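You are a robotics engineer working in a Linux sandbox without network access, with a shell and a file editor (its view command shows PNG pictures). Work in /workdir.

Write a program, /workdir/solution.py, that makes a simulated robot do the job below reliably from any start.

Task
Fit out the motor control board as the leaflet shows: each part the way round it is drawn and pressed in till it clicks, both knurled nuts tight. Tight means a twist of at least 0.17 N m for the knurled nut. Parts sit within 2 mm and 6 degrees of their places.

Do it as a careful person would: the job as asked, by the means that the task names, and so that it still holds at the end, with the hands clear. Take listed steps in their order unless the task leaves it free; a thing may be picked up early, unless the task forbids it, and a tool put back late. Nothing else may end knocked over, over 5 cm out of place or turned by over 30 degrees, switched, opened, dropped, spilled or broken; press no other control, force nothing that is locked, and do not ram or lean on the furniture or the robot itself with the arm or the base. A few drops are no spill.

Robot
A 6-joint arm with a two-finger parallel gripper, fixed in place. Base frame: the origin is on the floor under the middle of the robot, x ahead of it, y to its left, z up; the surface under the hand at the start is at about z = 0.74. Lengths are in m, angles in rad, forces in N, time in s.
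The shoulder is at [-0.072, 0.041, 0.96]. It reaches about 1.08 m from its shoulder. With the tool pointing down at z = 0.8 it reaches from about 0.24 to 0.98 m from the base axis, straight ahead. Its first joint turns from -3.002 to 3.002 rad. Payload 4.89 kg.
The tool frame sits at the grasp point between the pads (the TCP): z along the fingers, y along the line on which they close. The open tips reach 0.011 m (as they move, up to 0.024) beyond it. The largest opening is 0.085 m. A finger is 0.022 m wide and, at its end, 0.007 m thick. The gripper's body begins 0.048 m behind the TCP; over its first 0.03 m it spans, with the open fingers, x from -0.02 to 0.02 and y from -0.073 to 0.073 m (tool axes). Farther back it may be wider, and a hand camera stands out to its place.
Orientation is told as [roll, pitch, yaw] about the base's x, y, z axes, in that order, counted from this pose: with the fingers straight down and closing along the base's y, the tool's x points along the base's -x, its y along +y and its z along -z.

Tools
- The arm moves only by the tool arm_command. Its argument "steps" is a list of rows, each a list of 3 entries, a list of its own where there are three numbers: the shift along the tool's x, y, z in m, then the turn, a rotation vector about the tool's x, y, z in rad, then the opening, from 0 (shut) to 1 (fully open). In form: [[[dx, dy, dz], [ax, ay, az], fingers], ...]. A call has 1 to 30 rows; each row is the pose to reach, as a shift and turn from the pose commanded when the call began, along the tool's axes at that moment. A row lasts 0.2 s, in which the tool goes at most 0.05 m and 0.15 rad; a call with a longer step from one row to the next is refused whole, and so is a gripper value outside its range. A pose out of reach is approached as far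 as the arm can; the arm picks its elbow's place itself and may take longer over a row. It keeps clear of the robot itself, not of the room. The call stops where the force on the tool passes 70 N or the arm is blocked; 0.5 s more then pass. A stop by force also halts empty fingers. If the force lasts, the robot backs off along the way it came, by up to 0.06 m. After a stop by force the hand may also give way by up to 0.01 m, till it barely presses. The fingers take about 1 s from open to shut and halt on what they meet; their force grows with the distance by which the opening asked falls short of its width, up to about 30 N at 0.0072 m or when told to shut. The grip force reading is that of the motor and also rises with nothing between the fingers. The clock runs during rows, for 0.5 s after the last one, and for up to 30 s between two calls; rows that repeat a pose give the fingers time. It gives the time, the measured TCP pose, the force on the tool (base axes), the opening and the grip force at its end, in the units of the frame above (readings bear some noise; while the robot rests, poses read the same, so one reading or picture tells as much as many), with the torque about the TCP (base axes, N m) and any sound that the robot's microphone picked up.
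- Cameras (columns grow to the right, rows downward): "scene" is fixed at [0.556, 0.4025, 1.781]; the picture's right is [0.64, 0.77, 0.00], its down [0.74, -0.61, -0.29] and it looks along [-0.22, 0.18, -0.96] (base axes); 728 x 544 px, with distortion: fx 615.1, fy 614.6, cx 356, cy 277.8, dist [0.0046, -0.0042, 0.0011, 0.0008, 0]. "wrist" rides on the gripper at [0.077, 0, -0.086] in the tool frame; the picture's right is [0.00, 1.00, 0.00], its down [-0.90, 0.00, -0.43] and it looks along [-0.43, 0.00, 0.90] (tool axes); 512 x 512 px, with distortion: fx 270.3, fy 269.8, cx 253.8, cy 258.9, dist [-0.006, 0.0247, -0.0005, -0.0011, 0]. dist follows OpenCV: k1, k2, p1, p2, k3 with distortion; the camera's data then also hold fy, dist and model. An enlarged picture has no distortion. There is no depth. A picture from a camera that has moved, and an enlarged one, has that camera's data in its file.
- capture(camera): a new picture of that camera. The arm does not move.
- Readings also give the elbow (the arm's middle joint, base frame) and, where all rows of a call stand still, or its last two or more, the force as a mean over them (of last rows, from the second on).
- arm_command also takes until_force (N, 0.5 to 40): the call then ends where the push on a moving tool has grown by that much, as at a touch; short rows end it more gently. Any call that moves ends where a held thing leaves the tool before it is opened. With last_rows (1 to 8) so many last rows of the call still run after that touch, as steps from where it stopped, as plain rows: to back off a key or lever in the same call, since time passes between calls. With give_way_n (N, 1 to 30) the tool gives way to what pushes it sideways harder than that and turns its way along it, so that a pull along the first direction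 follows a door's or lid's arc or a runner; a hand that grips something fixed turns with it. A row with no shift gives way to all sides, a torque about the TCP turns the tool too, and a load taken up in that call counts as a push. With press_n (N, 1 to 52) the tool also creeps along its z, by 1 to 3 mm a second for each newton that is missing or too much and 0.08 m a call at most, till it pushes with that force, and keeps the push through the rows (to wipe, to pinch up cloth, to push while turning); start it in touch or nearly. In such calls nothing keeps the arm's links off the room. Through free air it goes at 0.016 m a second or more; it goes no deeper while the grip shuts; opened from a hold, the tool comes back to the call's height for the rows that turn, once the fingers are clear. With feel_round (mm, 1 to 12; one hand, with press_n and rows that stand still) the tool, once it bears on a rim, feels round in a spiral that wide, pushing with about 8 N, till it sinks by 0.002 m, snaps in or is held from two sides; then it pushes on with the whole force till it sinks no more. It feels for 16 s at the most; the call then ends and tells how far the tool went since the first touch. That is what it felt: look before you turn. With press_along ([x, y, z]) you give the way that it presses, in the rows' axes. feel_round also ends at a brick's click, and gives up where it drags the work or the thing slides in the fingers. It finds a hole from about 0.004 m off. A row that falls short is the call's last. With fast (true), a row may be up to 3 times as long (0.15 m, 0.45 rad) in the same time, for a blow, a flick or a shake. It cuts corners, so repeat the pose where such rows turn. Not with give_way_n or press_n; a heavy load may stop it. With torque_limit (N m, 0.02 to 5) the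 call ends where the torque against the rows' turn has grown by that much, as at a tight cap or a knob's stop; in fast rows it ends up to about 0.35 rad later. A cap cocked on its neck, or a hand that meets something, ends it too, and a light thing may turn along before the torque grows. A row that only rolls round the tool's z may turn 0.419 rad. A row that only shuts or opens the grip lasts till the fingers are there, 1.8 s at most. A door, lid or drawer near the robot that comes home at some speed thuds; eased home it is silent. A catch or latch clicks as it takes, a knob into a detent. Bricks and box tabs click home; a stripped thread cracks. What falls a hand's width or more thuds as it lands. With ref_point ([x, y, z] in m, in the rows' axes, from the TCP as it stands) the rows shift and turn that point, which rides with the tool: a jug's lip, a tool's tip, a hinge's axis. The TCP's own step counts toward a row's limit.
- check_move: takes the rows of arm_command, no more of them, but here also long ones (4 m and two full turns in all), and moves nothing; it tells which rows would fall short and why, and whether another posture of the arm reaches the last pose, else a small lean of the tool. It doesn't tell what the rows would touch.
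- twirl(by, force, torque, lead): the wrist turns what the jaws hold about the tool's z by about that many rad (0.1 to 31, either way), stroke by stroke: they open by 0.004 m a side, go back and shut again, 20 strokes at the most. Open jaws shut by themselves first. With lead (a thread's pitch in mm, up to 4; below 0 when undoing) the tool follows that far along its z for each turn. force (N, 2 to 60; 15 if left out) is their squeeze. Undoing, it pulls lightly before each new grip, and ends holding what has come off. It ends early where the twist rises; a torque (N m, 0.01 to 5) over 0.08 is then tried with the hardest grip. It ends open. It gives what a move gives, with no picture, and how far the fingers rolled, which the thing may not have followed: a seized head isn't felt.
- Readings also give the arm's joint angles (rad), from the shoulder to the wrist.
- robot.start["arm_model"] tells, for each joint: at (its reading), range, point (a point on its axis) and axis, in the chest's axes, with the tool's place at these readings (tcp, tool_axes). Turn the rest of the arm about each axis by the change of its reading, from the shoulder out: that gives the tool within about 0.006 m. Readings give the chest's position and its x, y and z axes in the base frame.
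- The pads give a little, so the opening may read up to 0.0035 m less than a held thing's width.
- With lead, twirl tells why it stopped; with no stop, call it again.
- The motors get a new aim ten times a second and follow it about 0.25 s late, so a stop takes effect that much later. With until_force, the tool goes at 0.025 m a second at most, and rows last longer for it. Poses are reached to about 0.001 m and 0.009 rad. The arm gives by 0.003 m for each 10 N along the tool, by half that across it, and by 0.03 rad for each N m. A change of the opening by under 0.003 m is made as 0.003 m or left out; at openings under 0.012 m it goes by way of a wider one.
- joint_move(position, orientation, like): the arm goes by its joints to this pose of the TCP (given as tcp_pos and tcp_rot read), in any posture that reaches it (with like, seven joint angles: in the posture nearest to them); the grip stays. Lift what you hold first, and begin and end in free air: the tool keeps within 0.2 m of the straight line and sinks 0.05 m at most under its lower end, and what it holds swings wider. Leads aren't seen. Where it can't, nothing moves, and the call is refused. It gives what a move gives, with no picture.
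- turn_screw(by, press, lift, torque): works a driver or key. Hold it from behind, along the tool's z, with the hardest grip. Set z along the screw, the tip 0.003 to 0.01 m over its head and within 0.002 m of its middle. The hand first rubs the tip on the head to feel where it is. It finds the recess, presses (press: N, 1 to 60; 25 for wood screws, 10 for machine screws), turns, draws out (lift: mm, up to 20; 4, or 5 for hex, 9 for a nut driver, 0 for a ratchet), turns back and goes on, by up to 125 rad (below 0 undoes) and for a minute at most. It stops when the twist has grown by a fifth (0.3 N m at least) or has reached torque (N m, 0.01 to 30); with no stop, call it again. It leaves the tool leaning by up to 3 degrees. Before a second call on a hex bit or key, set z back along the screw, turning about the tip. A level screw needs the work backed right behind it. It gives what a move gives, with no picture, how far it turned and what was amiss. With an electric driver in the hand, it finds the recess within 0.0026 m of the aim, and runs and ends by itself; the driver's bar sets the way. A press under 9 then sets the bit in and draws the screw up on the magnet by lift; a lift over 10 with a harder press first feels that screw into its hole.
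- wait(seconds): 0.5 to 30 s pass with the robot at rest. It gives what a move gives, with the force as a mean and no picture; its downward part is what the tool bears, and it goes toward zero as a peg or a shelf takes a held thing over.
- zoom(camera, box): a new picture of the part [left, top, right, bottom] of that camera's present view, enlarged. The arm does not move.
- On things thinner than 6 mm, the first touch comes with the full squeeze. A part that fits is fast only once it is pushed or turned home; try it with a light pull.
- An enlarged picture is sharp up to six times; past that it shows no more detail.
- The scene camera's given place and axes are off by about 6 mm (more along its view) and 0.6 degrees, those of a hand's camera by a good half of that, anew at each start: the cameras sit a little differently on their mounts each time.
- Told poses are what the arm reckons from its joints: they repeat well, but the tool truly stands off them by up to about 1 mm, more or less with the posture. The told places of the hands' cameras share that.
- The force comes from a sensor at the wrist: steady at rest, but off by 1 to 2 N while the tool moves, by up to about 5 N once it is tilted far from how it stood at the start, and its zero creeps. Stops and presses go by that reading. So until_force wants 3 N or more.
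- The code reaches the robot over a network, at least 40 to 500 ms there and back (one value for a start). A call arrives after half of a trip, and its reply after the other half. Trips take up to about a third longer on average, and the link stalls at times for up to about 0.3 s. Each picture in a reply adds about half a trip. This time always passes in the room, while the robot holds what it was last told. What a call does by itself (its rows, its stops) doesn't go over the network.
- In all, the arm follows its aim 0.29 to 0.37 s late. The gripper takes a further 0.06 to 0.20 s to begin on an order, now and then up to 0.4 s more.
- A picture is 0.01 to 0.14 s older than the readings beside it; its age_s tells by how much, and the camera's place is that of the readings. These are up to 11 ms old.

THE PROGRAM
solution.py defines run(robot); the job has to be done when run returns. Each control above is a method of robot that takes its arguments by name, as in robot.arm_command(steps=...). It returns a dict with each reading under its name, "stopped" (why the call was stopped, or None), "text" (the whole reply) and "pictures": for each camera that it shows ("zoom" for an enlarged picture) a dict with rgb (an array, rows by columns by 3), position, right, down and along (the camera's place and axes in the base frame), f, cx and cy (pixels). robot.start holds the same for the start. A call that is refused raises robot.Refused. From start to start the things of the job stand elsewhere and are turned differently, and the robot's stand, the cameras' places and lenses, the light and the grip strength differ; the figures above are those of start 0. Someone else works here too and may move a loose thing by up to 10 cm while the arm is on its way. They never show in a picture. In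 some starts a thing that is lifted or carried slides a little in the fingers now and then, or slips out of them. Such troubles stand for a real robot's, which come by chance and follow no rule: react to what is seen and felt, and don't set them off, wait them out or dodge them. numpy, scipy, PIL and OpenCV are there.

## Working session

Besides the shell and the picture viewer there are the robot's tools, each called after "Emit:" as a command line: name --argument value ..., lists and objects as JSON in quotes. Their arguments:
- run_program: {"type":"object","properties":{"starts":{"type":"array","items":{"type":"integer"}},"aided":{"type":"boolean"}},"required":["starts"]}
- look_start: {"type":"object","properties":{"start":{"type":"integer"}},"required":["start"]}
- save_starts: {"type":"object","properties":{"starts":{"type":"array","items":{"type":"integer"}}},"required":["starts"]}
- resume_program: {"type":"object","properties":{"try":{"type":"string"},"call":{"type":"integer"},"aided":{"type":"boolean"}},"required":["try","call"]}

Start 0 reads:
clock: 0.0
tcp_pos: [0.0614, 0.4574, 1.0784]
tcp_rot: [0.0, 0.002, 0.0]
contact_force: [0.0, 0.0, 0.0]
wrist_torque: [0.0, 0.0, 0.0]
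finger_gap: 0.0853
grasp_force: 0.1
joint angles: [1.269, -0.117, 0.0, 1.847, 1.73, 1.569, 1.269]
elbow: [0.0387, -0.0461, 1.382]
chest position: [-0.0001, -0.0001, 0.9597]
chest axes: [[1.0, 0.0, 0.0], [0.0, 1.0, 0.0], [0.0, 0.0, 1.0]]
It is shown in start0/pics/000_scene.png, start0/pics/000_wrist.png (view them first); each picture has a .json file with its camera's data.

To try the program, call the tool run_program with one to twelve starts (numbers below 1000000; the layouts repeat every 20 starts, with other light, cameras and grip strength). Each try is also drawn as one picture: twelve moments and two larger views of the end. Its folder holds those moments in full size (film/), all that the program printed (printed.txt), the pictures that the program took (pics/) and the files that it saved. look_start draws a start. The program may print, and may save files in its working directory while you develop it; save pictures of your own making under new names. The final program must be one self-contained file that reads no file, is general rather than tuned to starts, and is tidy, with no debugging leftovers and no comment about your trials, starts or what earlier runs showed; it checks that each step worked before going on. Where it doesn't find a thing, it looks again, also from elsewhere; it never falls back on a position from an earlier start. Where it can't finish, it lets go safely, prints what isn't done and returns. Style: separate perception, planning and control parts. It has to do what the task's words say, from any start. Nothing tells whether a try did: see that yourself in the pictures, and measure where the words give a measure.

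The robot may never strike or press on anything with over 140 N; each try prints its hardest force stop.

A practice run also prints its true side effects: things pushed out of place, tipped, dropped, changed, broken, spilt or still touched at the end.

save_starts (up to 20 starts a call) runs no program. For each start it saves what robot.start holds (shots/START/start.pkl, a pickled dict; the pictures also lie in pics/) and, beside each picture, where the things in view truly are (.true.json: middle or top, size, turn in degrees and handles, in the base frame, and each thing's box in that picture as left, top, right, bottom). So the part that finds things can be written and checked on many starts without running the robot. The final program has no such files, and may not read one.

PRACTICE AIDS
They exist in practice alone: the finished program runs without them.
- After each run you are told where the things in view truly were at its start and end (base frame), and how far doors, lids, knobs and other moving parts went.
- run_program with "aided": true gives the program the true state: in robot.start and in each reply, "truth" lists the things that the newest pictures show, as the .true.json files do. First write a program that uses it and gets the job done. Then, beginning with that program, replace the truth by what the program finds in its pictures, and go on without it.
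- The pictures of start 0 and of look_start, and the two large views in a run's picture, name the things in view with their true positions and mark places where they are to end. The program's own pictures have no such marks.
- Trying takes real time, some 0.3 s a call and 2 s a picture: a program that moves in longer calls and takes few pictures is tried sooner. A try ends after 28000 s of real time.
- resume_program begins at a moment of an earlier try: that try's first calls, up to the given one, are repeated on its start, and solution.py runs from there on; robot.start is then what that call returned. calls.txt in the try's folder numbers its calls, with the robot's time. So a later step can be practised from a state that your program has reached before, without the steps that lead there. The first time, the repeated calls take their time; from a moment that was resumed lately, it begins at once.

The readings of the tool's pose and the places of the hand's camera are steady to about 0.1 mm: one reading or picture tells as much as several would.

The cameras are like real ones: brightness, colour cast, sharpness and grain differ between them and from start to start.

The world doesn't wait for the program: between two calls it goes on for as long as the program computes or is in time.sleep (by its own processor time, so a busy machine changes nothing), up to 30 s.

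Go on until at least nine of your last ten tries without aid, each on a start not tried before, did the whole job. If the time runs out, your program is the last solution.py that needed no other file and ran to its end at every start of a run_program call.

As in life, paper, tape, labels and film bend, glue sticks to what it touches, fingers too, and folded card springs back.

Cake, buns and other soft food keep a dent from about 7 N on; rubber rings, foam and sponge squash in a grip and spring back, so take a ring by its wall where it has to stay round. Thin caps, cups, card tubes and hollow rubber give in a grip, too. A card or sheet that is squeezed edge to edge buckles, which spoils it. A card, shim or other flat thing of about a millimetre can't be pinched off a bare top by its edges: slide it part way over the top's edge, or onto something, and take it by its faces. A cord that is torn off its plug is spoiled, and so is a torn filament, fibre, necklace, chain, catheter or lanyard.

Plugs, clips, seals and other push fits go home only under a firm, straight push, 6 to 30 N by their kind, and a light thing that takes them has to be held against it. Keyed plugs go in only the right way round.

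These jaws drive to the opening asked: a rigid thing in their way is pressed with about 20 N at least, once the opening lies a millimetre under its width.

```bash
cd /workdir; ls -laR . | head -50; cat start0/pics/*.json; nproc; free -g; python3 -c "import cv2, numpy, scipy; print(cv2.__version__, numpy.__version__, scipy.__version__)"; pip list 2>/dev/null
```

```text
.:
total 16
drwxr-xr-x  4 agent agent 4096 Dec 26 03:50 .
drwxr-xr-x 22 root  root  4096 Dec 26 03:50 ..
drwxr-xr-x  2 agent agent 4096 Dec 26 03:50 pics
drwxr-xr-x  3 agent agent 4096 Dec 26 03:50 start0

./pics:
total 8
drwxr-xr-x 2 agent agent 4096 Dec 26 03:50 .
drwxr-xr-x 4 agent agent 4096 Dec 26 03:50 ..

./start0:
total 12
drwxr-xr-x 3 agent agent 4096 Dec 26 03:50 .
drwxr-xr-x 4 agent agent 4096 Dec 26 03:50 ..
drwxr-xr-x 2 agent agent 4096 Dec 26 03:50 pics

./start0/pics:
total 940
drwxr-xr-x 2 agent agent   4096 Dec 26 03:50 .
drwxr-xr-x 3 agent agent   4096 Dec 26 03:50 ..
-rw-r--r-- 1 agent agent    273 Jan  1  1970 000_scene.json
-rw-r--r-- 1 agent agent 558640 Jan  1  1970 000_scene.png
-rw-r--r-- 1 agent agent    275 Jan  1  1970 000_wrist.json
-rw-r--r-- 1 agent agent 383203 Jan  1  1970 000_wrist.png
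{"position": [0.556, 0.4025, 1.781], "right": [0.6386, 0.7695, 0.0], "down": [0.7376, -0.6121, -0.2851], "along": [-0.2194, 0.1821, -0.9585], "f": 615.1, "cx": 356.0, "cy": 277.8, "fy": 614.6, "dist": [0.0046, -0.0042, 0.0011, 0.0008, 0], "model": "radial", "age_s": 0.094}{"position": [-0.0159, 0.457, 1.1654], "right": [-0.0001, 1.0, 0.0009], "down": [0.9031, -0.0003, 0.4294], "along": [0.4294, 0.0008, -0.9031], "f": 270.3, "cx": 253.8, "cy": 258.9, "fy": 269.8, "dist": [-0.006, 0.0247, -0.0005, -0.0011, 0], "model": "radial", "age_s": 0.026}2
               total        used        free      shared  buff/cache   available
Mem:               3           0           3           0           0           3
Swap:              0           0           0
4.12.0 2.3.5 1.16.1
```

View /workdir/start0/pics/000_scene.png

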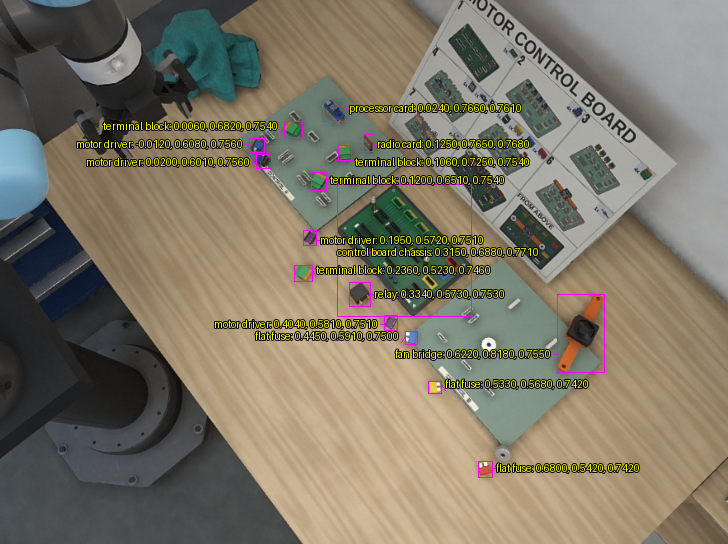

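View /workdir/start0/pics/000_wrist.png

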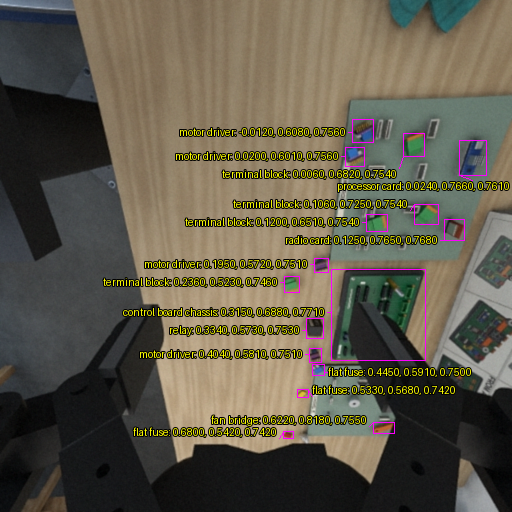

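Emit:
save_starts --starts '[0,1,2,3,4,5,6,7,8,9,10,11,12,13,14,15,16,17,18,19]'

```text
shots/0: start.pkl, pics/000_scene.true.json, pics/000_wrist.true.json
shots/1: start.pkl, pics/000_scene.true.json, pics/000_wrist.true.json
shots/2: start.pkl, pics/000_scene.true.json, pics/000_wrist.true.json
shots/3: start.pkl, pics/000_scene.true.json, pics/000_wrist.true.json
shots/4: start.pkl, pics/000_scene.true.json, pics/000_wrist.true.json
shots/5: start.pkl, pics/000_scene.true.json, pics/000_wrist.true.json
shots/6: start.pkl, pics/000_scene.true.json, pics/000_wrist.true.json
shots/7: start.pkl, pics/000_scene.true.json, pics/000_wrist.true.json
shots/8: start.pkl, pics/000_scene.true.json, pics/000_wrist.true.json
shots/9: start.pkl, pics/000_scene.true.json, pics/000_wrist.true.json
shots/10: start.pkl, pics/000_scene.true.json, pics/000_wrist.true.json
shots/11: start.pkl, pics/000_scene.true.json, pics/000_wrist.true.json
shots/12: start.pkl, pics/000_scene.true.json, pics/000_wrist.true.json
shots/13: start.pkl, pics/000_scene.true.json, pics/000_wrist.true.json
shots/14: start.pkl, pics/000_scene.true.json, pics/000_wrist.true.json
shots/15: start.pkl, pics/000_scene.true.json, pics/000_wrist.true.json
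shots/16: start.pkl, pics/000_scene.true.json, pics/000_wrist.true.json
shots/17: start.pkl, pics/000_scene.true.json, pics/000_wrist.true.json
shots/18: start.pkl, pics/000_scene.true.json, pics/000_wrist.true.json
shots/19: start.pkl, pics/000_scene.true.json, pics/000_wrist.true.json
```

```bash
cd /workdir; ls -R shots/0; cat shots/0/pics/000_scene.true.json | python3 -c "
import json,sys
d=json.load(sys.stdin)
print(type(d))
for t in (d if isinstance(d,list) else d.items()): print(t)
"; python3 -c "
import pickle
s=pickle.load(open('shots/0/start.pkl','rb'))
for k,v in s.items():
    if k=='pictures':
        for c,p in v.items(): print(c,{a:(b if a!='rgb' else b.shape) for a,b in p.items()})
    else: print(k,v)
"
```

```text
shots/0:
pics
start.pkl

shots/0/pics:
000_scene.json
000_scene.png
000_scene.true.json
000_wrist.json
000_wrist.png
000_wrist.true.json
<class 'dict'>
('time_s', 0.0)
('things', [{'name': 'control board chassis', 'centre': [0.315, 0.688, 0.771], 'size': [0.21, 0.14, 0.063], 'yaw': 0.0, 'tilt': 0, 'foot_top_z': [0.74, 0.803], 'box': [337, 184, 471, 316]}, {'name': 'fan bridge', 'centre': [0.622, 0.818, 0.755], 'size': [0.156, 0.042, 0.016], 'yaw': 108.0, 'tilt': 5, 'foot_top_z': [0.739, 0.771], 'box': [557, 294, 604, 372]}, {'name': 'motor driver', 'centre': [-0.012, 0.608, 0.756], 'size': [0.02, 0.016, 0.022], 'yaw': 118.0, 'tilt': 98, 'foot_top_z': [0.746, 0.765], 'box': [249, 138, 264, 152]}, {'name': 'terminal block', 'centre': [0.006, 0.682, 0.754], 'size': [0.021, 0.013, 0.026], 'yaw': -71.0, 'tilt': 90, 'foot_top_z': [0.748, 0.761], 'box': [284, 121, 302, 137]}, {'name': 'motor driver', 'centre': [0.02, 0.601, 0.756], 'size': [0.02, 0.016, 0.022], 'yaw': -65.0, 'tilt': 98, 'foot_top_z': [0.746, 0.765], 'box': [256, 154, 271, 168]}, {'name':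 'terminal block', 'centre': [0.12, 0.651, 0.754], 'size': [0.021, 0.013, 0.026], 'yaw': -159.0, 'tilt': 90, 'foot_top_z': [0.748, 0.761], 'box': [311, 172, 326, 190]}, {'name': 'motor driver', 'centre': [0.404, 0.581, 0.751], 'size': [0.02, 0.016, 0.022], 'yaw': 111.0, 'tilt': 180, 'foot_top_z': [0.74, 0.762], 'box': [384, 315, 397, 330]}, {'name': 'terminal block', 'centre': [0.106, 0.725, 0.754], 'size': [0.021, 0.013, 0.026], 'yaw': -121.0, 'tilt': 90, 'foot_top_z': [0.748, 0.761], 'box': [338, 145, 351, 160]}, {'name': 'motor driver', 'centre': [0.195, 0.572, 0.751], 'size': [0.02, 0.016, 0.022], 'yaw': 107.0, 'tilt': 180, 'foot_top_z': [0.74, 0.762], 'box': [303, 230, 316, 245]}, {'name': 'terminal block', 'centre': [0.236, 0.523, 0.746], 'size': [0.021, 0.013, 0.026], 'yaw': 107.0, 'tilt': 90, 'foot_top_z': [0.74, 0.753], 'box': [294, 265, 312, 281]}, {'name': 'flat fuse', 'centre': [0.68, 0.542, 0.742], 'size': [0.019, 0.006, 0.02], 'yaw': 66.0, 'tilt': 87, 'foot_top_z': [0.739, 0.746], 'box': [478, 461, 492, 477]}, {'name': 'flat fuse', 'centre': [0.445, 0.591, 0.75], 'size': [0.019, 0.006, 0.02], 'yaw': 129.0, 'tilt': 87, 'foot_top_z': [0.747, 0.754], 'box': [405, 331, 417, 344]}, {'name': 'flat fuse', 'centre': [0.533, 0.568, 0.742], 'size': [0.019, 0.006, 0.02], 'yaw': -35.0, 'tilt': 87, 'foot_top_z': [0.739, 0.746], 'box': [428, 381, 441, 393]}, {'name': 'relay', 'centre': [0.334, 0.573, 0.753], 'size': [0.026, 0.026, 0.032], 'yaw': -4.0, 'tilt': 90, 'foot_top_z': [0.74, 0.766], 'box': [349, 282, 370, 306]}, {'name': 'processor card', 'centre': [0.024, 0.766, 0.761], 'size': [0.045, 0.018, 0.022], 'yaw': 0.0, 'tilt': 0, 'foot_top_z': [0.75, 0.772], 'box': [323, 99, 345, 121]}, {'name': 'radio card', 'centre': [0.125, 0.765, 0.768], 'size': [0.022, 0.007, 0.036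], 'yaw': 0.0, 'tilt': 0, 'foot_top_z': [0.75, 0.786], 'box': [363, 134, 373, 151]}])
stopped None
text clock: 0.0
tcp_pos: [0.0614, 0.4574, 1.0784]
tcp_rot: [0.0, 0.002, 0.0]
contact_force: [0.0, 0.0, 0.0]
wrist_torque: [0.0, 0.0, 0.0]
finger_gap: 0.0853
grasp_force: 0.1
joint angles: [1.269, -0.117, 0.0, 1.847, 1.73, 1.569, 1.269]
elbow: [0.0387, -0.0461, 1.382]
chest position: [-0.0001, -0.0001, 0.9597]
chest axes: [[1.0, 0.0, 0.0], [0.0, 1.0, 0.0], [0.0, 0.0, 1.0]]
clock 0.0
tcp_pos [0.0614, 0.4574, 1.0784]
tcp_rot [0.0, 0.002, 0.0]
contact_force [0.0, 0.0, 0.0]
wrist_torque [0.0, 0.0, 0.0]
finger_gap 0.0853
grasp_force 0.1
joint angles [1.269, -0.117, 0.0, 1.847, 1.73, 1.569, 1.269]
elbow [0.0387, -0.0461, 1.382]
chest position [-0.0001, -0.0001, 0.9597]
chest axes [[1.0, 0.0, 0.0], [0.0, 1.0, 0.0], [0.0, 0.0, 1.0]]
scene {'position': array([0.556 , 0.4025, 1.781 ]), 'right': array([0.6386, 0.7695, 0.    ]), 'down': array([ 0.7376, -0.6121, -0.2851]), 'along': array([-0.2194,  0.1821, -0.9585]), 'f': 615.1, 'cx': 356.0, 'cy': 277.8, 'fy': 614.6, 'dist': array([ 0.0046, -0.0042,  0.0011,  0.0008,  0.    ]), 'model': 'radial', 'age_s': 0.094, 'rgb': (544, 728, 3)}
wrist {'position': array([-0.0159,  0.457 ,  1.1654]), 'right': array([-1.e-04,  1.e+00,  9.e-04]), 'down': array([ 9.031e-01, -3.000e-04,  4.294e-01]), 'along': array([ 4.294e-01,  8.000e-04, -9.031e-01]), 'f': 270.3, 'cx': 253.8, 'cy': 258.9, 'fy': 269.8, 'dist': array([-0.006 ,  0.0247, -0.0005, -0.0011,  0.    ]), 'model': 'radial', 'age_s': 0.026, 'rgb': (512, 512, 3)}
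arm_model {'at': [1.26973, -0.11781, 0.0, 1.84656, 1.72892, 1.56975, 1.26973], 'range': [[-2.96706, 2.96706], [-1.65806, 1.95477], [0.0, 0.0], [0.03491, 2.86234], [-1.15192, 4.76475], [-2.96706, 2.96706], [-3.05433, 3.05433]], 'point': [[0.06, 0.0, 0.0], [-0.0718, 0.0409, 0.0], [-0.0718, 0.0409, 0.0], [0.0385, -0.0456, 0.4221], [0.1533, 0.3241, 0.3604], [0.032, 0.3618, 0.3604], [0.0616, 0.4573, 0.2604]], 'axis': [[0.0, 0.0, 1.0], [-0.955, 0.2966, 0.0], [0.0, 0.0, 0.0], [-0.955, 0.2966, 0.0], [0.955, -0.2966, 0.0], [-0.2966, -0.955, -0.0002], [-0.0009, 0.0005, -1.0]], 'slides': [False, False, False, False, False, False, False], 'tcp': [0.0615, 0.4574, 0.1184], 'tool_axes': [[-1.0, 0.0, 0.0009], [0.0, 1.0, 0.0005], [-0.0009, 0.0005, -1.0]]}
```

```bash
cd /workdir; python3 -c "
from PIL import Image
W=Image.new('RGB',(728*2,544*2))
for i in range(4):
    W.paste(Image.open(f'shots/{i+1}/pics/000_scene.png'),((i%2)*728,(i//2)*544))
W.save('/tmp/a.png')
"
cat > solution.py <<'E'
import numpy as np
def run(robot):
    for b in [(400,0,680,290),(470,150,600,280),(330,175,480,325),(240,65,400,235),(400,250,620,480)]:
        r=robot.zoom(camera='scene',box=list(b))
        print(r['text'], {k:(v if k!='rgb' else v.shape) for k,v in r['pictures']['zoom'].items()})
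    print(r.keys())
    print([a for a in dir(robot) if not a.startswith('_')])
E
```

```text
(no output)
```

View /tmp/a.png

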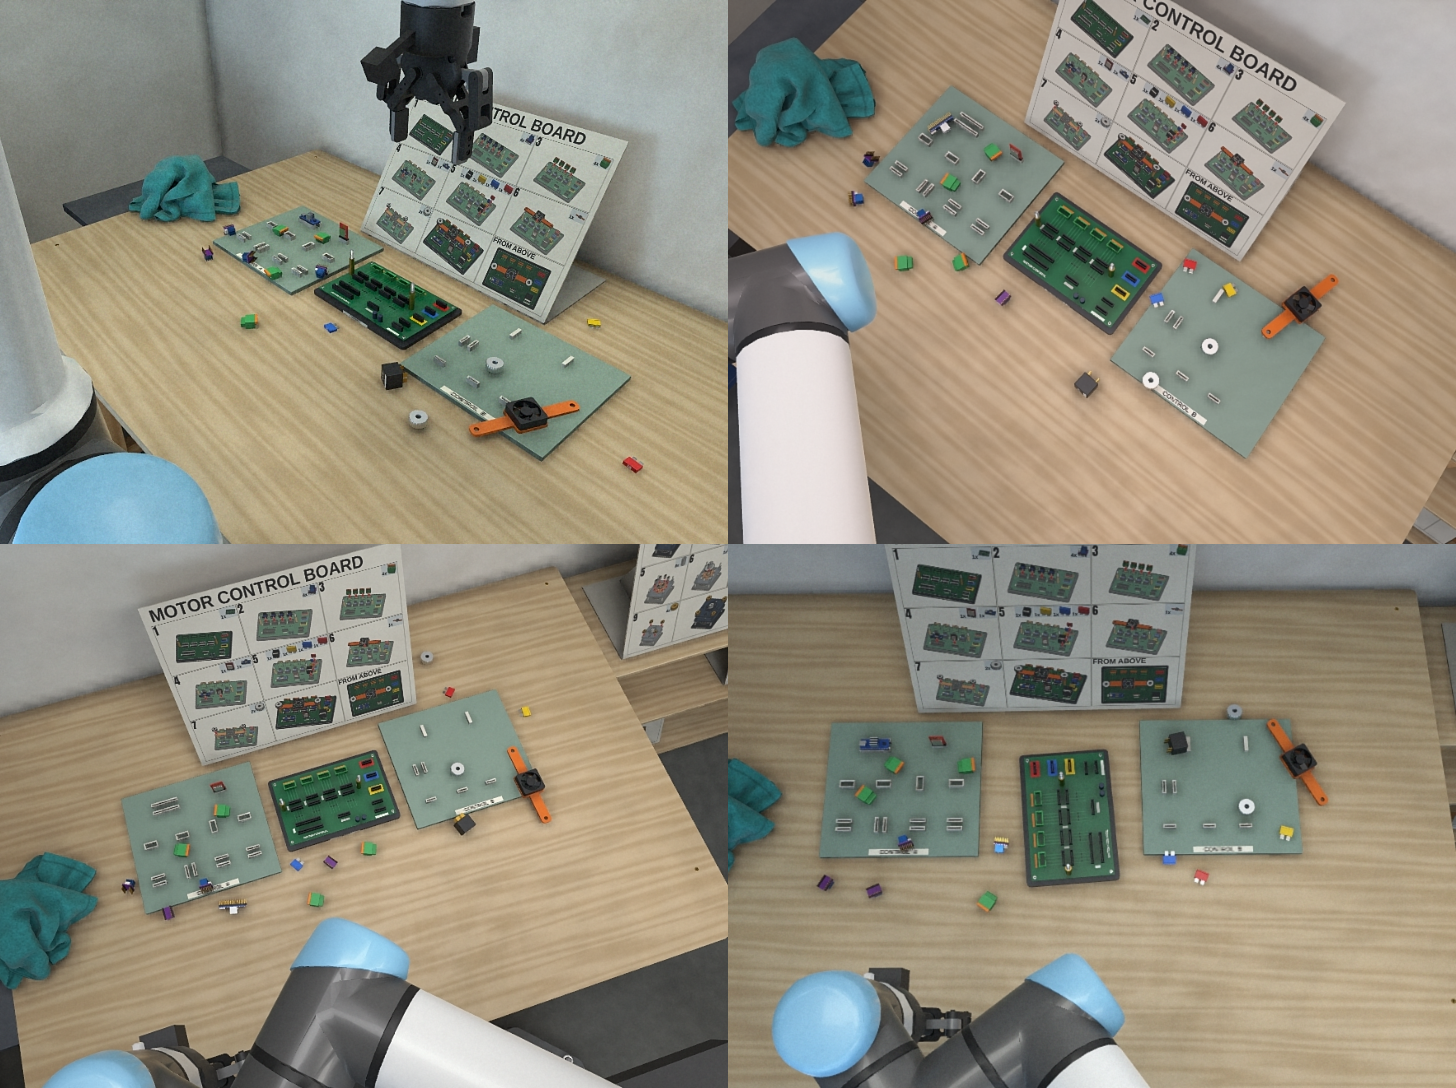

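Emit:
run_program --starts '[0]' --aided true

```text
start 0: the program ran to its end; ended at 2 s after 5 calls; force stops 0; side effects: none; picture: runs/002_start0/film.png
truly, at the start (base frame, m): control board chassis middle [0.315, 0.688, 0.771], turned 0.0 degrees; fan bridge middle [0.622, 0.818, 0.755], turned 108.0 degrees; motor driver middle [-0.012, 0.608, 0.756], turned 118.0 degrees; terminal block middle [0.006, 0.682, 0.754], turned -71.0 degrees; motor driver middle [0.02, 0.601, 0.756], turned -65.0 degrees; terminal block middle [0.12, 0.651, 0.754], turned -159.0 degrees; motor driver middle [0.404, 0.581, 0.751], turned 111.0 degrees; terminal block middle [0.106, 0.725, 0.754], turned -121.0 degrees; motor driver middle [0.195, 0.572, 0.751], turned 107.0 degrees; terminal block middle [0.236, 0.523, 0.746], turned 107.0 degrees; flat fuse middle [0.68, 0.542, 0.742], turned 66.0 degrees; flat fuse middle [0.445, 0.591, 0.75], turned 129.0 degrees; flat fuse middle [0.533, 0.568, 0.742], turned -35.0 degrees; relay middle [0.334, 0.573, 0.753], turned -4.0 degrees; processor card middle [0.024, 0.766, 0.761], turned 0.0 degrees; radio card middle [0.125, 0.765, 0.768], turned 0.0 degrees
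truly, at the end (base frame, m): control board chassis middle [0.315, 0.688, 0.771], turned 0.0 degrees; fan bridge middle [0.622, 0.818, 0.755], turned 108.0 degrees; motor driver middle [-0.012, 0.608, 0.756], turned 118.0 degrees; terminal block middle [0.006, 0.682, 0.754], turned -71.0 degrees; motor driver middle [0.02, 0.601, 0.756], turned -65.0 degrees; terminal block middle [0.12, 0.651, 0.754], turned -159.0 degrees; motor driver middle [0.404, 0.581, 0.751], turned 111.0 degrees; terminal block middle [0.106, 0.725, 0.754], turned -121.0 degrees; motor driver middle [0.195, 0.572, 0.751], turned 107.0 degrees; terminal block middle [0.236, 0.523, 0.746], turned 107.0 degrees; flat fuse middle [0.68, 0.542, 0.742], turned 66.0 degrees; flat fuse middle [0.445, 0.591, 0.75], turned 129.0 degrees; flat fuse middle [0.533, 0.568, 0.742], turned -35.0 degrees; relay middle [0.334, 0.573, 0.753], turned -4.0 degrees; processor card middle [0.024, 0.766, 0.761], turned 0.0 degrees; radio card middle [0.125, 0.765, 0.768], turned 0.0 degrees
1.87 times; it has an f, cx and cy of its own {'position': array([0.556 , 0.4025, 1.781 ]), 'right': array([0.6386, 0.7695, 0.    ]), 'down': array([ 0.7376, -0.6121, -0.2851]), 'along': array([-0.2194,  0.1821, -0.9585]), 'f': 1149.6, 'cx': 25.9, 'cy': 520.0, 'age_s': 0.111, 'rgb': (543, 728, 3)}
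4.17 times; it has an f, cx and cy of its own {'position': array([0.556 , 0.4025, 1.781 ]), 'right': array([0.6386, 0.7695, 0.    ]), 'down': array([ 0.7376, -0.6121, -0.2851]), 'along': array([-0.2194,  0.1821, -0.9585]), 'f': 2567.2, 'cx': -382.2, 'cy': 533.8, 'age_s': 0.092, 'rgb': (543, 728, 3)}
3.61 times; it has an f, cx and cy of its own {'position': array([0.556 , 0.4025, 1.781 ]), 'right': array([0.6386, 0.7695, 0.    ]), 'down': array([ 0.7376, -0.6121, -0.2851]), 'along': array([-0.2194,  0.1821, -0.9585]), 'f': 2223.5, 'cx': 186.8, 'cy': 372.1, 'age_s': 0.064, 'rgb': (543, 728, 3)}
3.19 times; it has an f, cx and cy of its own {'position': array([0.556 , 0.4025, 1.781 ]), 'right': array([0.6386, 0.7695, 0.    ]), 'down': array([ 0.7376, -0.6121, -0.2851]), 'along': array([-0.2194,  0.1821, -0.9585]), 'f': 1960.1, 'cx': 478.8, 'cy': 679.2, 'age_s': 0.102, 'rgb': (543, 728, 3)}
2.36 times; it has an f, cx and cy of its own {'position': array([0.556 , 0.4025, 1.781 ]), 'right': array([0.6386, 0.7695, 0.    ]), 'down': array([ 0.7376, -0.6121, -0.2851]), 'along': array([-0.2194,  0.1821, -0.9585]), 'f': 1451.8, 'cx': 1.0, 'cy': 65.8, 'age_s': 0.073, 'rgb': (543, 728, 3)}
dict_keys(['stopped', 'text', '2.36 times; it has an f, cx and cy of its own', 'truth', 'pictures'])
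['Refused', 'start']
```

```bash
cd /workdir; ls -R runs/002_start0 | head -50; cat runs/002_start0/calls.txt
```

```text
runs/002_start0:
calls.txt
film
film.png
pics
printed.txt
solution.py

runs/002_start0/film:
00_0s.png
01_0s.png
02_0s.png
03_0s.png
04_0s.png
05_0s.png
06_2s.png
07_2s.png
08_2s.png
09_2s.png
10_2s.png
11_2s.png

runs/002_start0/pics:
000_scene.json
000_scene.png
000_wrist.json
000_wrist.png
001_zoom.json
001_zoom.png
002_zoom.json
002_zoom.png
003_zoom.json
003_zoom.png
004_zoom.json
004_zoom.png
005_zoom.json
005_zoom.png
1 0.1 s zoom
2 0.5 s zoom
3 0.9 s zoom
4 1.3 s zoom
5 1.6 s zoom
```

Emit:
look_start --start 4

```text
clock: 0.0
tcp_pos: [0.4392, 0.4464, 0.9813]
tcp_rot: [0.002, -0.002, 0.0]
contact_force: [0.0, 0.0, 0.0]
wrist_torque: [0.0, 0.0, 0.0]
finger_gap: 0.0852
grasp_force: 0.0
joint angles: [0.635, 0.253, 0.0, 1.705, 1.96, 1.571, 0.635]
elbow: [0.142, 0.0689, 1.3712]
chest position: [0.0, 0.0, 0.96]
chest axes: [[1.0, 0.0, 0.0], [0.0, 1.0, 0.0], [0.0, 0.0, 1.0]]
pictures: runs/003_start4/pics/000_scene.png, runs/003_start4/pics/000_wrist.png
```

View /workdir/runs/002_start0/pics/001_zoom.png

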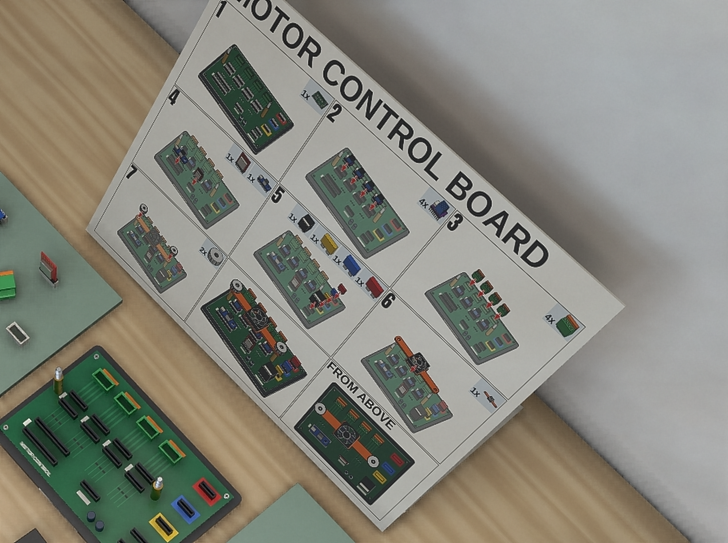

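View /workdir/runs/002_start0/pics/003_zoom.png

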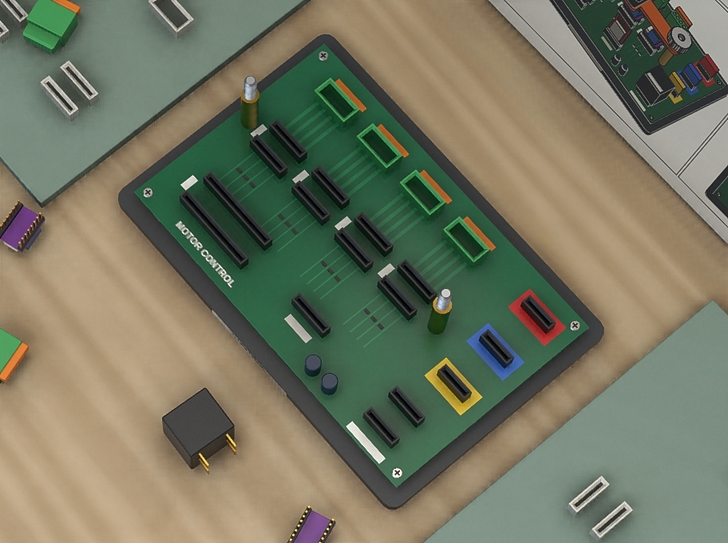

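View /workdir/runs/002_start0/pics/004_zoom.png

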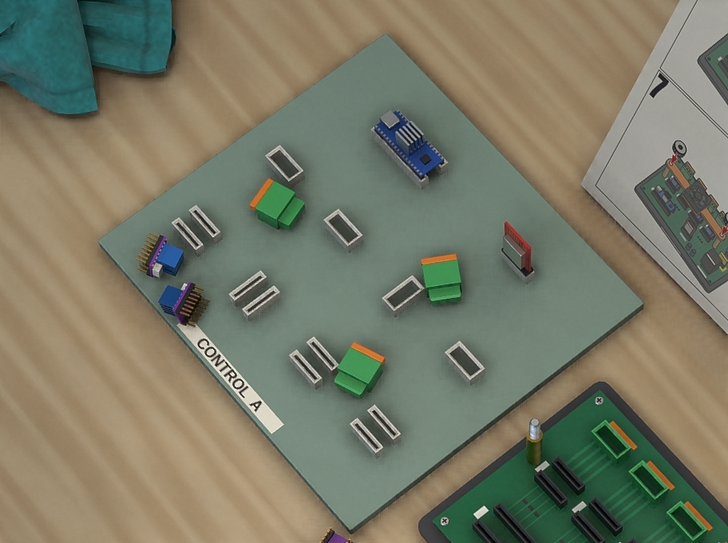

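```bash
cd /workdir; python3 - <<'E'
import json,pickle
import numpy as np
for i in range(20):
    s=pickle.load(open(f'shots/{i}/start.pkl','rb'))
    th={}
    for c in ('scene','wrist'):
        d=json.load(open(f'shots/{i}/pics/000_{c}.true.json'))
        for t in d['things']: th[(t['name'],tuple(t['centre']))]=t
    T=list(th.values())
    b=[t for t in T if 'chassis' in t['name']][0]
    sc=s['pictures']['scene']
    print(i,'tcp',s['tcp_pos'],'board',b['centre'],b['yaw'],'cam',sc['position'],round(sc['f']),'sh',np.round(s['arm_model']['point'][1],2),'chest',s['chest position'][2], 'wf',s['pictures']['wrist']['f'])
    ab={'fan bridge':'B','motor driver':'D','terminal block':'T','flat fuse':'F','relay':'R','processor card':'P','radio card':'C'}
    print('    ',' '.join(f"{ab.get(t['name'],t['name'])}{t['tilt']}" for t in sorted(T,key=lambda t:t['name']) if 'chassis' not in t['name']))
E
```

```text
0 tcp [0.0614, 0.4574, 1.0784] board [0.315, 0.688, 0.771] 0.0 cam [0.556  0.4025 1.781 ] 615 sh [-0.07  0.04  0.  ] chest 0.9597 wf 270.3
     B5 F87 F87 F87 D98 D98 D180 D180 P0 C0 R90 T90 T90 T90 T90
1 tcp [0.5401, 0.1828, 1.0888] board [0.638, 0.335, 0.771] -90.0 cam [-0.002  -0.2721  1.3566] 658 sh [0.05 0.14 0.  ] chest 0.96 wf 270.3
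     B0 F87 F87 F87 D180 D90 D98 D98 P0 C0 R90 T90 T90 T90 T90
2 tcp [0.296, 0.5382, 1.0459] board [0.638, 0.335, 0.771] -90.0 cam [0.3462 0.1188 1.8041] 717 sh [-0.05  0.08  0.  ] chest 0.96 wf 270.3
     B7 F87 F87 F87 D126 D98 D98 D180 P104 C0 R90 T60 T90 T90 T90
3 tcp [0.3558, 0.488, 1.0688] board [0.738, 0.235, 0.771] -90.0 cam [0.3546 0.3162 1.7647] 601 sh [-0.04  0.1   0.  ] chest 0.9599 wf 270.3
     B0 F87 F87 F87 D180 D103 D98 D180 P104 C0 R96 T90 T90 T90 T90
4 tcp [0.4392, 0.4464, 0.9813] board [0.749, 0.274, 0.771] 4.0 cam [0.427  0.2524 1.8204] 740 sh [-0.02  0.11  0.  ] chest 0.96 wf 270.3
     B10 F87 F113 F87 D180 D180 D98 D98 P0 C0 R90 T90 T90 T90 T90
5 tcp [0.5289, -0.0722, 0.9789] board [0.674, 0.299, 0.771] -45.0 cam [0.1327 0.1536 2.0778] 701 sh [0.12 0.12 0.  ] chest 0.9601 wf 270.3
     B0 F87 F180 F87 D103 D98 D98 D180 P104 C0 R0 T90 T90 T90 T90
6 tcp [0.1142, 0.5386, 1.0278] board [0.638, 0.435, 0.771] -90.0 cam [0.218  0.4056 1.8507] 740 sh [-0.07  0.05  0.  ] chest 0.96 wf 270.3
     B7 F87 F87 F87 D0 D180 D180 D98 P104 C0 R90 T90 T90 T90 T90
7 tcp [0.5057, 0.3929, 0.9944] board [0.798, -0.018, 0.771] -89.0 cam [ 0.4719 -0.1398  1.8789] 650 sh [-0.01  0.12  0.  ] chest 0.96 wf 270.3
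     B5 F87 F87 F87 D180 D178 D98 D180 P104 C0 R90 T0 T90 T90 T90
8 tcp [0.5823, 0.0841, 1.0476] board [0.651, 0.297, 0.771] 53.0 cam [ 0.6335 -0.0787  1.794 ] 607 sh [0.07 0.14 0.  ] chest 0.9601 wf 270.3
     B0 F87 F87 F87 D98 D98 D180 D98 P104 C0 R90 T90 T90 T90 T90
9 tcp [0.4661, 0.342, 0.9806] board [0.639, 0.334, 0.771] -45.0 cam [ 0.6628 -0.2719  1.6359] 628 sh [0.   0.12 0.  ] chest 0.9599 wf 270.3
     B5 F87 F87 F87 D180 D180 D98 D98 P0 C0 R0 T90 T90 T0 T90
10 tcp [0.4107, 0.3973, 1.0268] board [0.315, 0.688, 0.771] 0.0 cam [1.0269 0.2554 1.5537] 672 sh [-0.02  0.11  0.  ] chest 0.96 wf 270.3
     B6 F87 F87 F87 D98 D180 D180 D98 P104 C0 R90 T90 T90 T90 T90
11 tcp [0.5119, -0.0654, 1.0115] board [0.638, -0.215, 0.771] -90.0 cam [ 0.2545 -0.9263  1.4649] 637 sh [0.12 0.12 0.  ] chest 0.9601 wf 270.3
     B0 F87 F87 F87 D180 D180 D98 D180 P0 C0 R90 T90 T0 T90 T90
12 tcp [0.1647, 0.5492, 1.0399] board [0.675, 0.37, 0.771] -43.0 cam [0.4348 0.1037 1.8479] 661 sh [-0.07  0.06  0.  ] chest 0.9599 wf 270.3
     B0 F87 F87 F87 D180 D103 D98 D180 P104 C0 R90 T0 T90 T90 T90
13 tcp [0.4696, 0.192, 1.0393] board [0.709, 0.264, 0.771] -45.0 cam [0.4215 0.0489 1.8307] 694 sh [0.04 0.14 0.  ] chest 0.9602 wf 270.3
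     B0 F87 F87 F87 D180 D126 D98 D180 P104 C0 R90 T90 T0 T90 T90
14 tcp [-0.0704, 0.6004, 1.0039] board [0.315, 0.688, 0.771] 0.0 cam [0.3654 0.3174 1.7975] 652 sh [-0.08  0.    0.  ] chest 0.96 wf 270.3
     B11 F87 F87 F87 D180 D180 D98 D180 P0 C0 R90 T90 T90 T0 T90
15 tcp [0.3383, 0.3915, 1.0787] board [0.679, 0.319, 0.771] 48.0 cam [0.3968 0.1924 1.7839] 698 sh [-0.03  0.11  0.  ] chest 0.96 wf 270.3
     B13 F87 F87 F68 D180 D180 D98 D180 P104 C0 R97 T90 T90 T90 T90
16 tcp [0.4371, 0.3122, 1.057] board [0.315, 0.738, 0.771] 0.0 cam [0.5456 0.3311 1.7474] 624 sh [0.   0.13 0.  ] chest 0.9598 wf 270.3
     B0 F87 F180 F112 D98 D98 D180 D103 P0 C0 R114 T90 T90 T90 T90
17 tcp [0.5194, -0.184, 1.0682] board [0.709, 0.334, 0.771] -45.0 cam [4.7390e-01 1.3000e-03 1.8032e+00] 616 sh [0.14 0.11 0.  ] chest 0.9601 wf 270.3
     B0 F87 F87 F87 D180 D180 D180 D98 P104 C0 R90 T90 T90 T90 T90
18 tcp [0.3995, 0.2919, 0.9973] board [0.638, 0.335, 0.771] -90.0 cam [0.2623 0.3726 1.7798] 624 sh [0.01 0.13 0.  ] chest 0.9601 wf 270.3
     B6 F87 F87 F87 D98 D180 D180 D98 P104 C0 R100 T90 T90 T90 T90
19 tcp [0.5174, 0.2153, 1.0143] board [0.315, 0.588, 0.771] 0.0 cam [0.3386 0.2776 1.7794] 667 sh [0.04 0.14 0.  ] chest 0.96 wf 270.3
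     B12 F87 F87 F112 D98 D98 D180 D98 P0 C0 R90 T90 T90 T90 T90
```

```bash
cd /workdir; cat > solution.py <<'E'
import numpy as np, time
from scipy.spatial.transform import Rotation as Rot
R0=np.diag([-1.,1,-1])
def pose(r): return np.array(r['tcp_pos']), Rot.from_euler('xyz',r['tcp_rot']).as_matrix()@R0
def run(robot):
    for j in range(3):
        for i in range(3):
            x0=165+i*97+j*10; y0=[0,57,110][j]
            r=robot.zoom(camera='scene',box=[x0-8,y0,x0+112-8,y0+62])
    t=time.time()
    r=robot.arm_command(steps=[[[0,0,0.01],[0,0,0],1.0]])
    print(time.time()-t, r['text'], list(r.keys()), list(r['pictures']))
    print(r['truth'])
    r=robot.check_move(steps=[[[0,0,0.1],[0,0,0],1.0],[[-0.9,0,0.1],[0,0,0],1.0]])
    print(r)
    r=robot.joint_move(position=[0.6,0.2,1.0],orientation=[0.3,-0.5,0.4])
    print(r['text'], list(r.keys()), list(r['pictures']))
    r=robot.capture(camera='wrist')
    print(r['text'], list(r.keys()), {k:v for k,v in r['pictures']['wrist'].items() if k!='rgb'})
    r=robot.wait(seconds=0.5)
    print(r['text'], list(r.keys()), list(r['pictures']))
E
```

```text
(no output)
```

Emit:
run_program --starts '[4]' --aided true

```text
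start 4: the program ran to its end; ended at 5 s after 14 calls; force stops 0; side effects: none; picture: runs/004_start4/film.png
truly, at the start (base frame, m): control board chassis middle [0.749, 0.274, 0.771], turned 4.0 degrees; fan bridge middle [0.834, -0.085, 0.755], turned -150.0 degrees; motor driver middle [0.647, 0.635, 0.751], turned -30.0 degrees; terminal block middle [0.619, 0.394, 0.746], turned -124.0 degrees; motor driver middle [0.635, 0.561, 0.751], turned -66.0 degrees; terminal block middle [0.783, 0.583, 0.754], turned 145.0 degrees; motor driver middle [0.704, 0.376, 0.748], turned 83.0 degrees; terminal block middle [0.832, 0.544, 0.754], turned -32.0 degrees; motor driver middle [0.706, 0.519, 0.756], turned 109.0 degrees; terminal block middle [0.83, 0.431, 0.754], turned 7.0 degrees; flat fuse middle [0.653, 0.075, 0.742], turned 68.0 degrees; flat fuse middle [0.683, 0.121, 0.746], turned -91.0 degrees; flat fuse middle [0.718, -0.056, 0.75], turned 75.0 degrees; relay middle [0.861, 0.107, 0.761], turned 54.0 degrees; processor card middle [0.866, 0.576, 0.761], turned -90.0 degrees; radio card middle [0.865, 0.475, 0.768], turned -90.0 degrees
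truly, at the end (base frame, m): control board chassis middle [0.749, 0.274, 0.771], turned 4.0 degrees; fan bridge middle [0.834, -0.085, 0.755], turned -150.0 degrees; motor driver middle [0.647, 0.635, 0.751], turned -30.0 degrees; terminal block middle [0.619, 0.394, 0.746], turned -124.0 degrees; motor driver middle [0.635, 0.561, 0.751], turned -66.0 degrees; terminal block middle [0.783, 0.583, 0.754], turned 145.0 degrees; motor driver middle [0.704, 0.376, 0.748], turned 83.0 degrees; terminal block middle [0.832, 0.544, 0.754], turned -32.0 degrees; motor driver middle [0.706, 0.519, 0.756], turned 109.0 degrees; terminal block middle [0.83, 0.431, 0.754], turned 7.0 degrees; flat fuse middle [0.653, 0.075, 0.742], turned 68.0 degrees; flat fuse middle [0.683, 0.121, 0.746], turned -91.0 degrees; flat fuse middle [0.718, -0.056, 0.75], turned 75.0 degrees; relay middle [0.861, 0.107, 0.761], turned 54.0 degrees; processor card middle [0.866, 0.576, 0.761], turned -90.0 degrees; radio card middle [0.865, 0.475, 0.768], turned -90.0 degrees
0.013, 0.026], 'yaw': 7.0, 'tilt': 90, 'foot_top_z': [0.748, 0.761]}, {'name': 'flat fuse', 'centre': [0.653, 0.075, 0.742], 'size': [0.019, 0.006, 0.02], 'yaw': 68.0, 'tilt': 87, 'foot_top_z': [0.739, 0.746]}, {'name': 'flat fuse', 'centre': [0.683, 0.121, 0.746], 'size': [0.019, 0.006, 0.02], 'yaw': -91.0, 'tilt': 113, 'foot_top_z': [0.74, 0.753]}, {'name': 'flat fuse', 'centre': [0.718, -0.056, 0.75], 'size': [0.019, 0.006, 0.02], 'yaw': 75.0, 'tilt': 87, 'foot_top_z': [0.747, 0.754]}, {'name': 'relay', 'centre': [0.861, 0.107, 0.761], 'size': [0.026, 0.026, 0.032], 'yaw': 54.0, 'tilt': 90, 'foot_top_z': [0.748, 0.774]}, {'name': 'processor card', 'centre': [0.866, 0.576, 0.761], 'size': [0.045, 0.018, 0.022], 'yaw': -90.0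, 'tilt': 0, 'foot_top_z': [0.75, 0.772]}, {'name': 'radio card', 'centre': [0.865, 0.475, 0.768], 'size': [0.022, 0.007, 0.036], 'yaw': -90.0, 'tilt': 0, 'foot_top_z': [0.75, 0.786]}], 'pictures': {}}
clock: 4.1
tcp_pos: [0.6001, 0.1996, 1.0004]
tcp_rot: [0.298, -0.497, 0.403]
contact_force: [-0.3, 1.7, -2.5]
wrist_torque: [-0.03, -0.09, -0.13]
finger_gap: 0.0852
grasp_force: 0.1
joint angles: [-0.093, 0.07, 0.0, 2.066, 2.436, 1.075, -0.497]
elbow: [0.0901, 0.0038, 1.3841]
chest position: [0.0, 0.0, 0.96]
chest axes: [[1.0, -0.0001, 0.0], [0.0001, 1.0, 0.0], [0.0, 0.0, 1.0]] ['stopped', 'text', 'clock', 'tcp_pos', 'tcp_rot', 'contact_force', 'wrist_torque', 'finger_gap', 'grasp_force', 'joint angles', 'elbow', 'chest position', 'chest axes', 'truth', 'pictures'] []
taken ['stopped', 'text', 'taken', 'truth', 'pictures'] {'position': array([0.5117, 0.1338, 1.0372]), 'right': array([-0.5039,  0.8241,  0.2588]), 'down': array([0.5991, 0.1177, 0.7919]), 'along': array([ 0.6222,  0.5541, -0.553 ]), 'f': 270.3, 'cx': 253.8, 'cy': 258.9, 'fy': 269.8, 'dist': array([-0.006 ,  0.0247, -0.0005, -0.0011,  0.    ]), 'model': 'radial', 'age_s': 0.127}
clock: 5.3
tcp_pos: [0.6, 0.2, 1.0003]
tcp_rot: [0.297, -0.495, 0.403]
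contact_force: [-0.2, 1.7, -2.6]
mean force: [-0.2, 1.7, -2.59]
wrist_torque: [-0.02, -0.09, -0.13]
finger_gap: 0.0852
grasp_force: 0.0
joint angles: [-0.093, 0.07, 0.0, 2.066, 2.436, 1.077, -0.494]
elbow: [0.0901, 0.0038, 1.3841]
chest position: [0.0, 0.0, 0.96]
chest axes: [[1.0, 0.0, 0.0], [0.0, 1.0, 0.0], [0.0, 0.0, 1.0]] ['stopped', 'text', 'clock', 'tcp_pos', 'tcp_rot', 'contact_force', 'mean force', 'wrist_torque', 'finger_gap', 'grasp_force', 'joint angles', 'elbow', 'chest position', 'chest axes', 'truth', 'pictures'] []
```

```bash
cd /workdir; cut -c1-400 runs/004_start4/printed.txt | head -20; cat runs/004_start4/calls.txt; ls runs/004_start4/pics; python3 -c "
from PIL import Image
W=Image.new('RGB',(728*2,544*2))
for i,k in enumerate([4,5,8,9]):
    W.paste(Image.open(f'runs/004_start4/pics/{k:03d}_zoom.png'),((i%2)*728,(i//2)*544))
W.save('/tmp/a.png')
W=Image.new('RGB',(728*2,544*2))
for i,k in enumerate([2,3,6,7]):
    W.paste(Image.open(f'runs/004_start4/pics/{k:03d}_zoom.png'),((i%2)*728,(i//2)*544))
W.save('/tmp/b.png')
"
```

```text
0.38766932487487793 clock: 1.9
tcp_pos: [0.4388, 0.4463, 0.9715]
tcp_rot: [0.002, -0.002, 0.0]
contact_force: [-0.4, 0.2, 0.3]
wrist_torque: [-0.03, -0.06, 0.02]
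finger_gap: 0.0852
grasp_force: 0.0
joint angles: [0.635, 0.262, 0.0, 1.721, 1.984, 1.571, 0.635]
elbow: [0.145, 0.0711, 1.3699]
joints allow a turn about the tool's z of: [2.269, -3.665]
chest position: [0.0, 0.0, 0.96]
chest axes: [[1.0, 0.0, 0.0], [0.0, 1.0, 0.0], [0.0, 0.0, 1.0]] ['stopped', 'text', 'clock', 'tcp_pos', 'tcp_rot', 'contact_force', 'wrist_torque', 'finger_gap', 'grasp_force', 'joint angles', 'elbow', "joints allow a turn about the tool's z of", 'chest position', 'chest axes', 'truth', 'pictures'] []
[{'name': 'control board chassis', 'centre': [0.749, 0.274, 0.771], 'size': [0.21, 0.14, 0.063], 'yaw': 4.0, 'tilt': 0, 'foot_top_z': [0.74, 0.803]}, {'name': 'fan bridge', 'centre': [0.834, -0.085, 0.755], 'size': [0.156, 0.042, 0.016], 'yaw': -150.0, 'tilt': 10, 'foot_top_z': [0.738, 0.773]}, {'name': 'motor driver', 'centre': [0.647, 0.635, 0.751], 'size': [0.02, 0.016, 0.022], 'yaw': -30.0, 't
{'stopped': None, 'text': 'would fall short: row 2 (row 2: joint 3 at its end (1 is at the shoulder); short by 0.481 m and 0.0 rad; no clear posture reaches the last pose from here)', 'would fall short': 'row 2 (row 2: joint 3 at its end (1 is at the shoulder); short by 0.481 m and 0.0 rad; no clear posture reaches the last pose from here)', 'truth': [{'name': 'control board chassis', 'centre': [0
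clock: 4.1
tcp_pos: [0.6001, 0.1996, 1.0004]
tcp_rot: [0.298, -0.497, 0.403]
contact_force: [-0.3, 1.7, -2.5]
wrist_torque: [-0.03, -0.09, -0.13]
finger_gap: 0.0852
1 0.1 s zoom
2 0.2 s zoom
3 0.3 s zoom
4 0.4 s zoom
5 0.5 s zoom
6 0.7 s zoom
7 0.8 s zoom
8 0.9 s zoom
9 1.0 s zoom
10 1.9 s arm_command
11 2.0 s check_move
12 4.1 s joint_move
13 4.2 s capture
14 5.3 s wait
000_scene.json
000_scene.png
000_wrist.json
000_wrist.png
001_zoom.json
001_zoom.png
002_zoom.json
002_zoom.png
003_zoom.json
003_zoom.png
004_zoom.json
004_zoom.png
005_zoom.json
005_zoom.png
006_zoom.json
006_zoom.png
007_zoom.json
007_zoom.png
008_zoom.json
008_zoom.png
009_zoom.json
009_zoom.png
013_wrist.json
013_wrist.png
```

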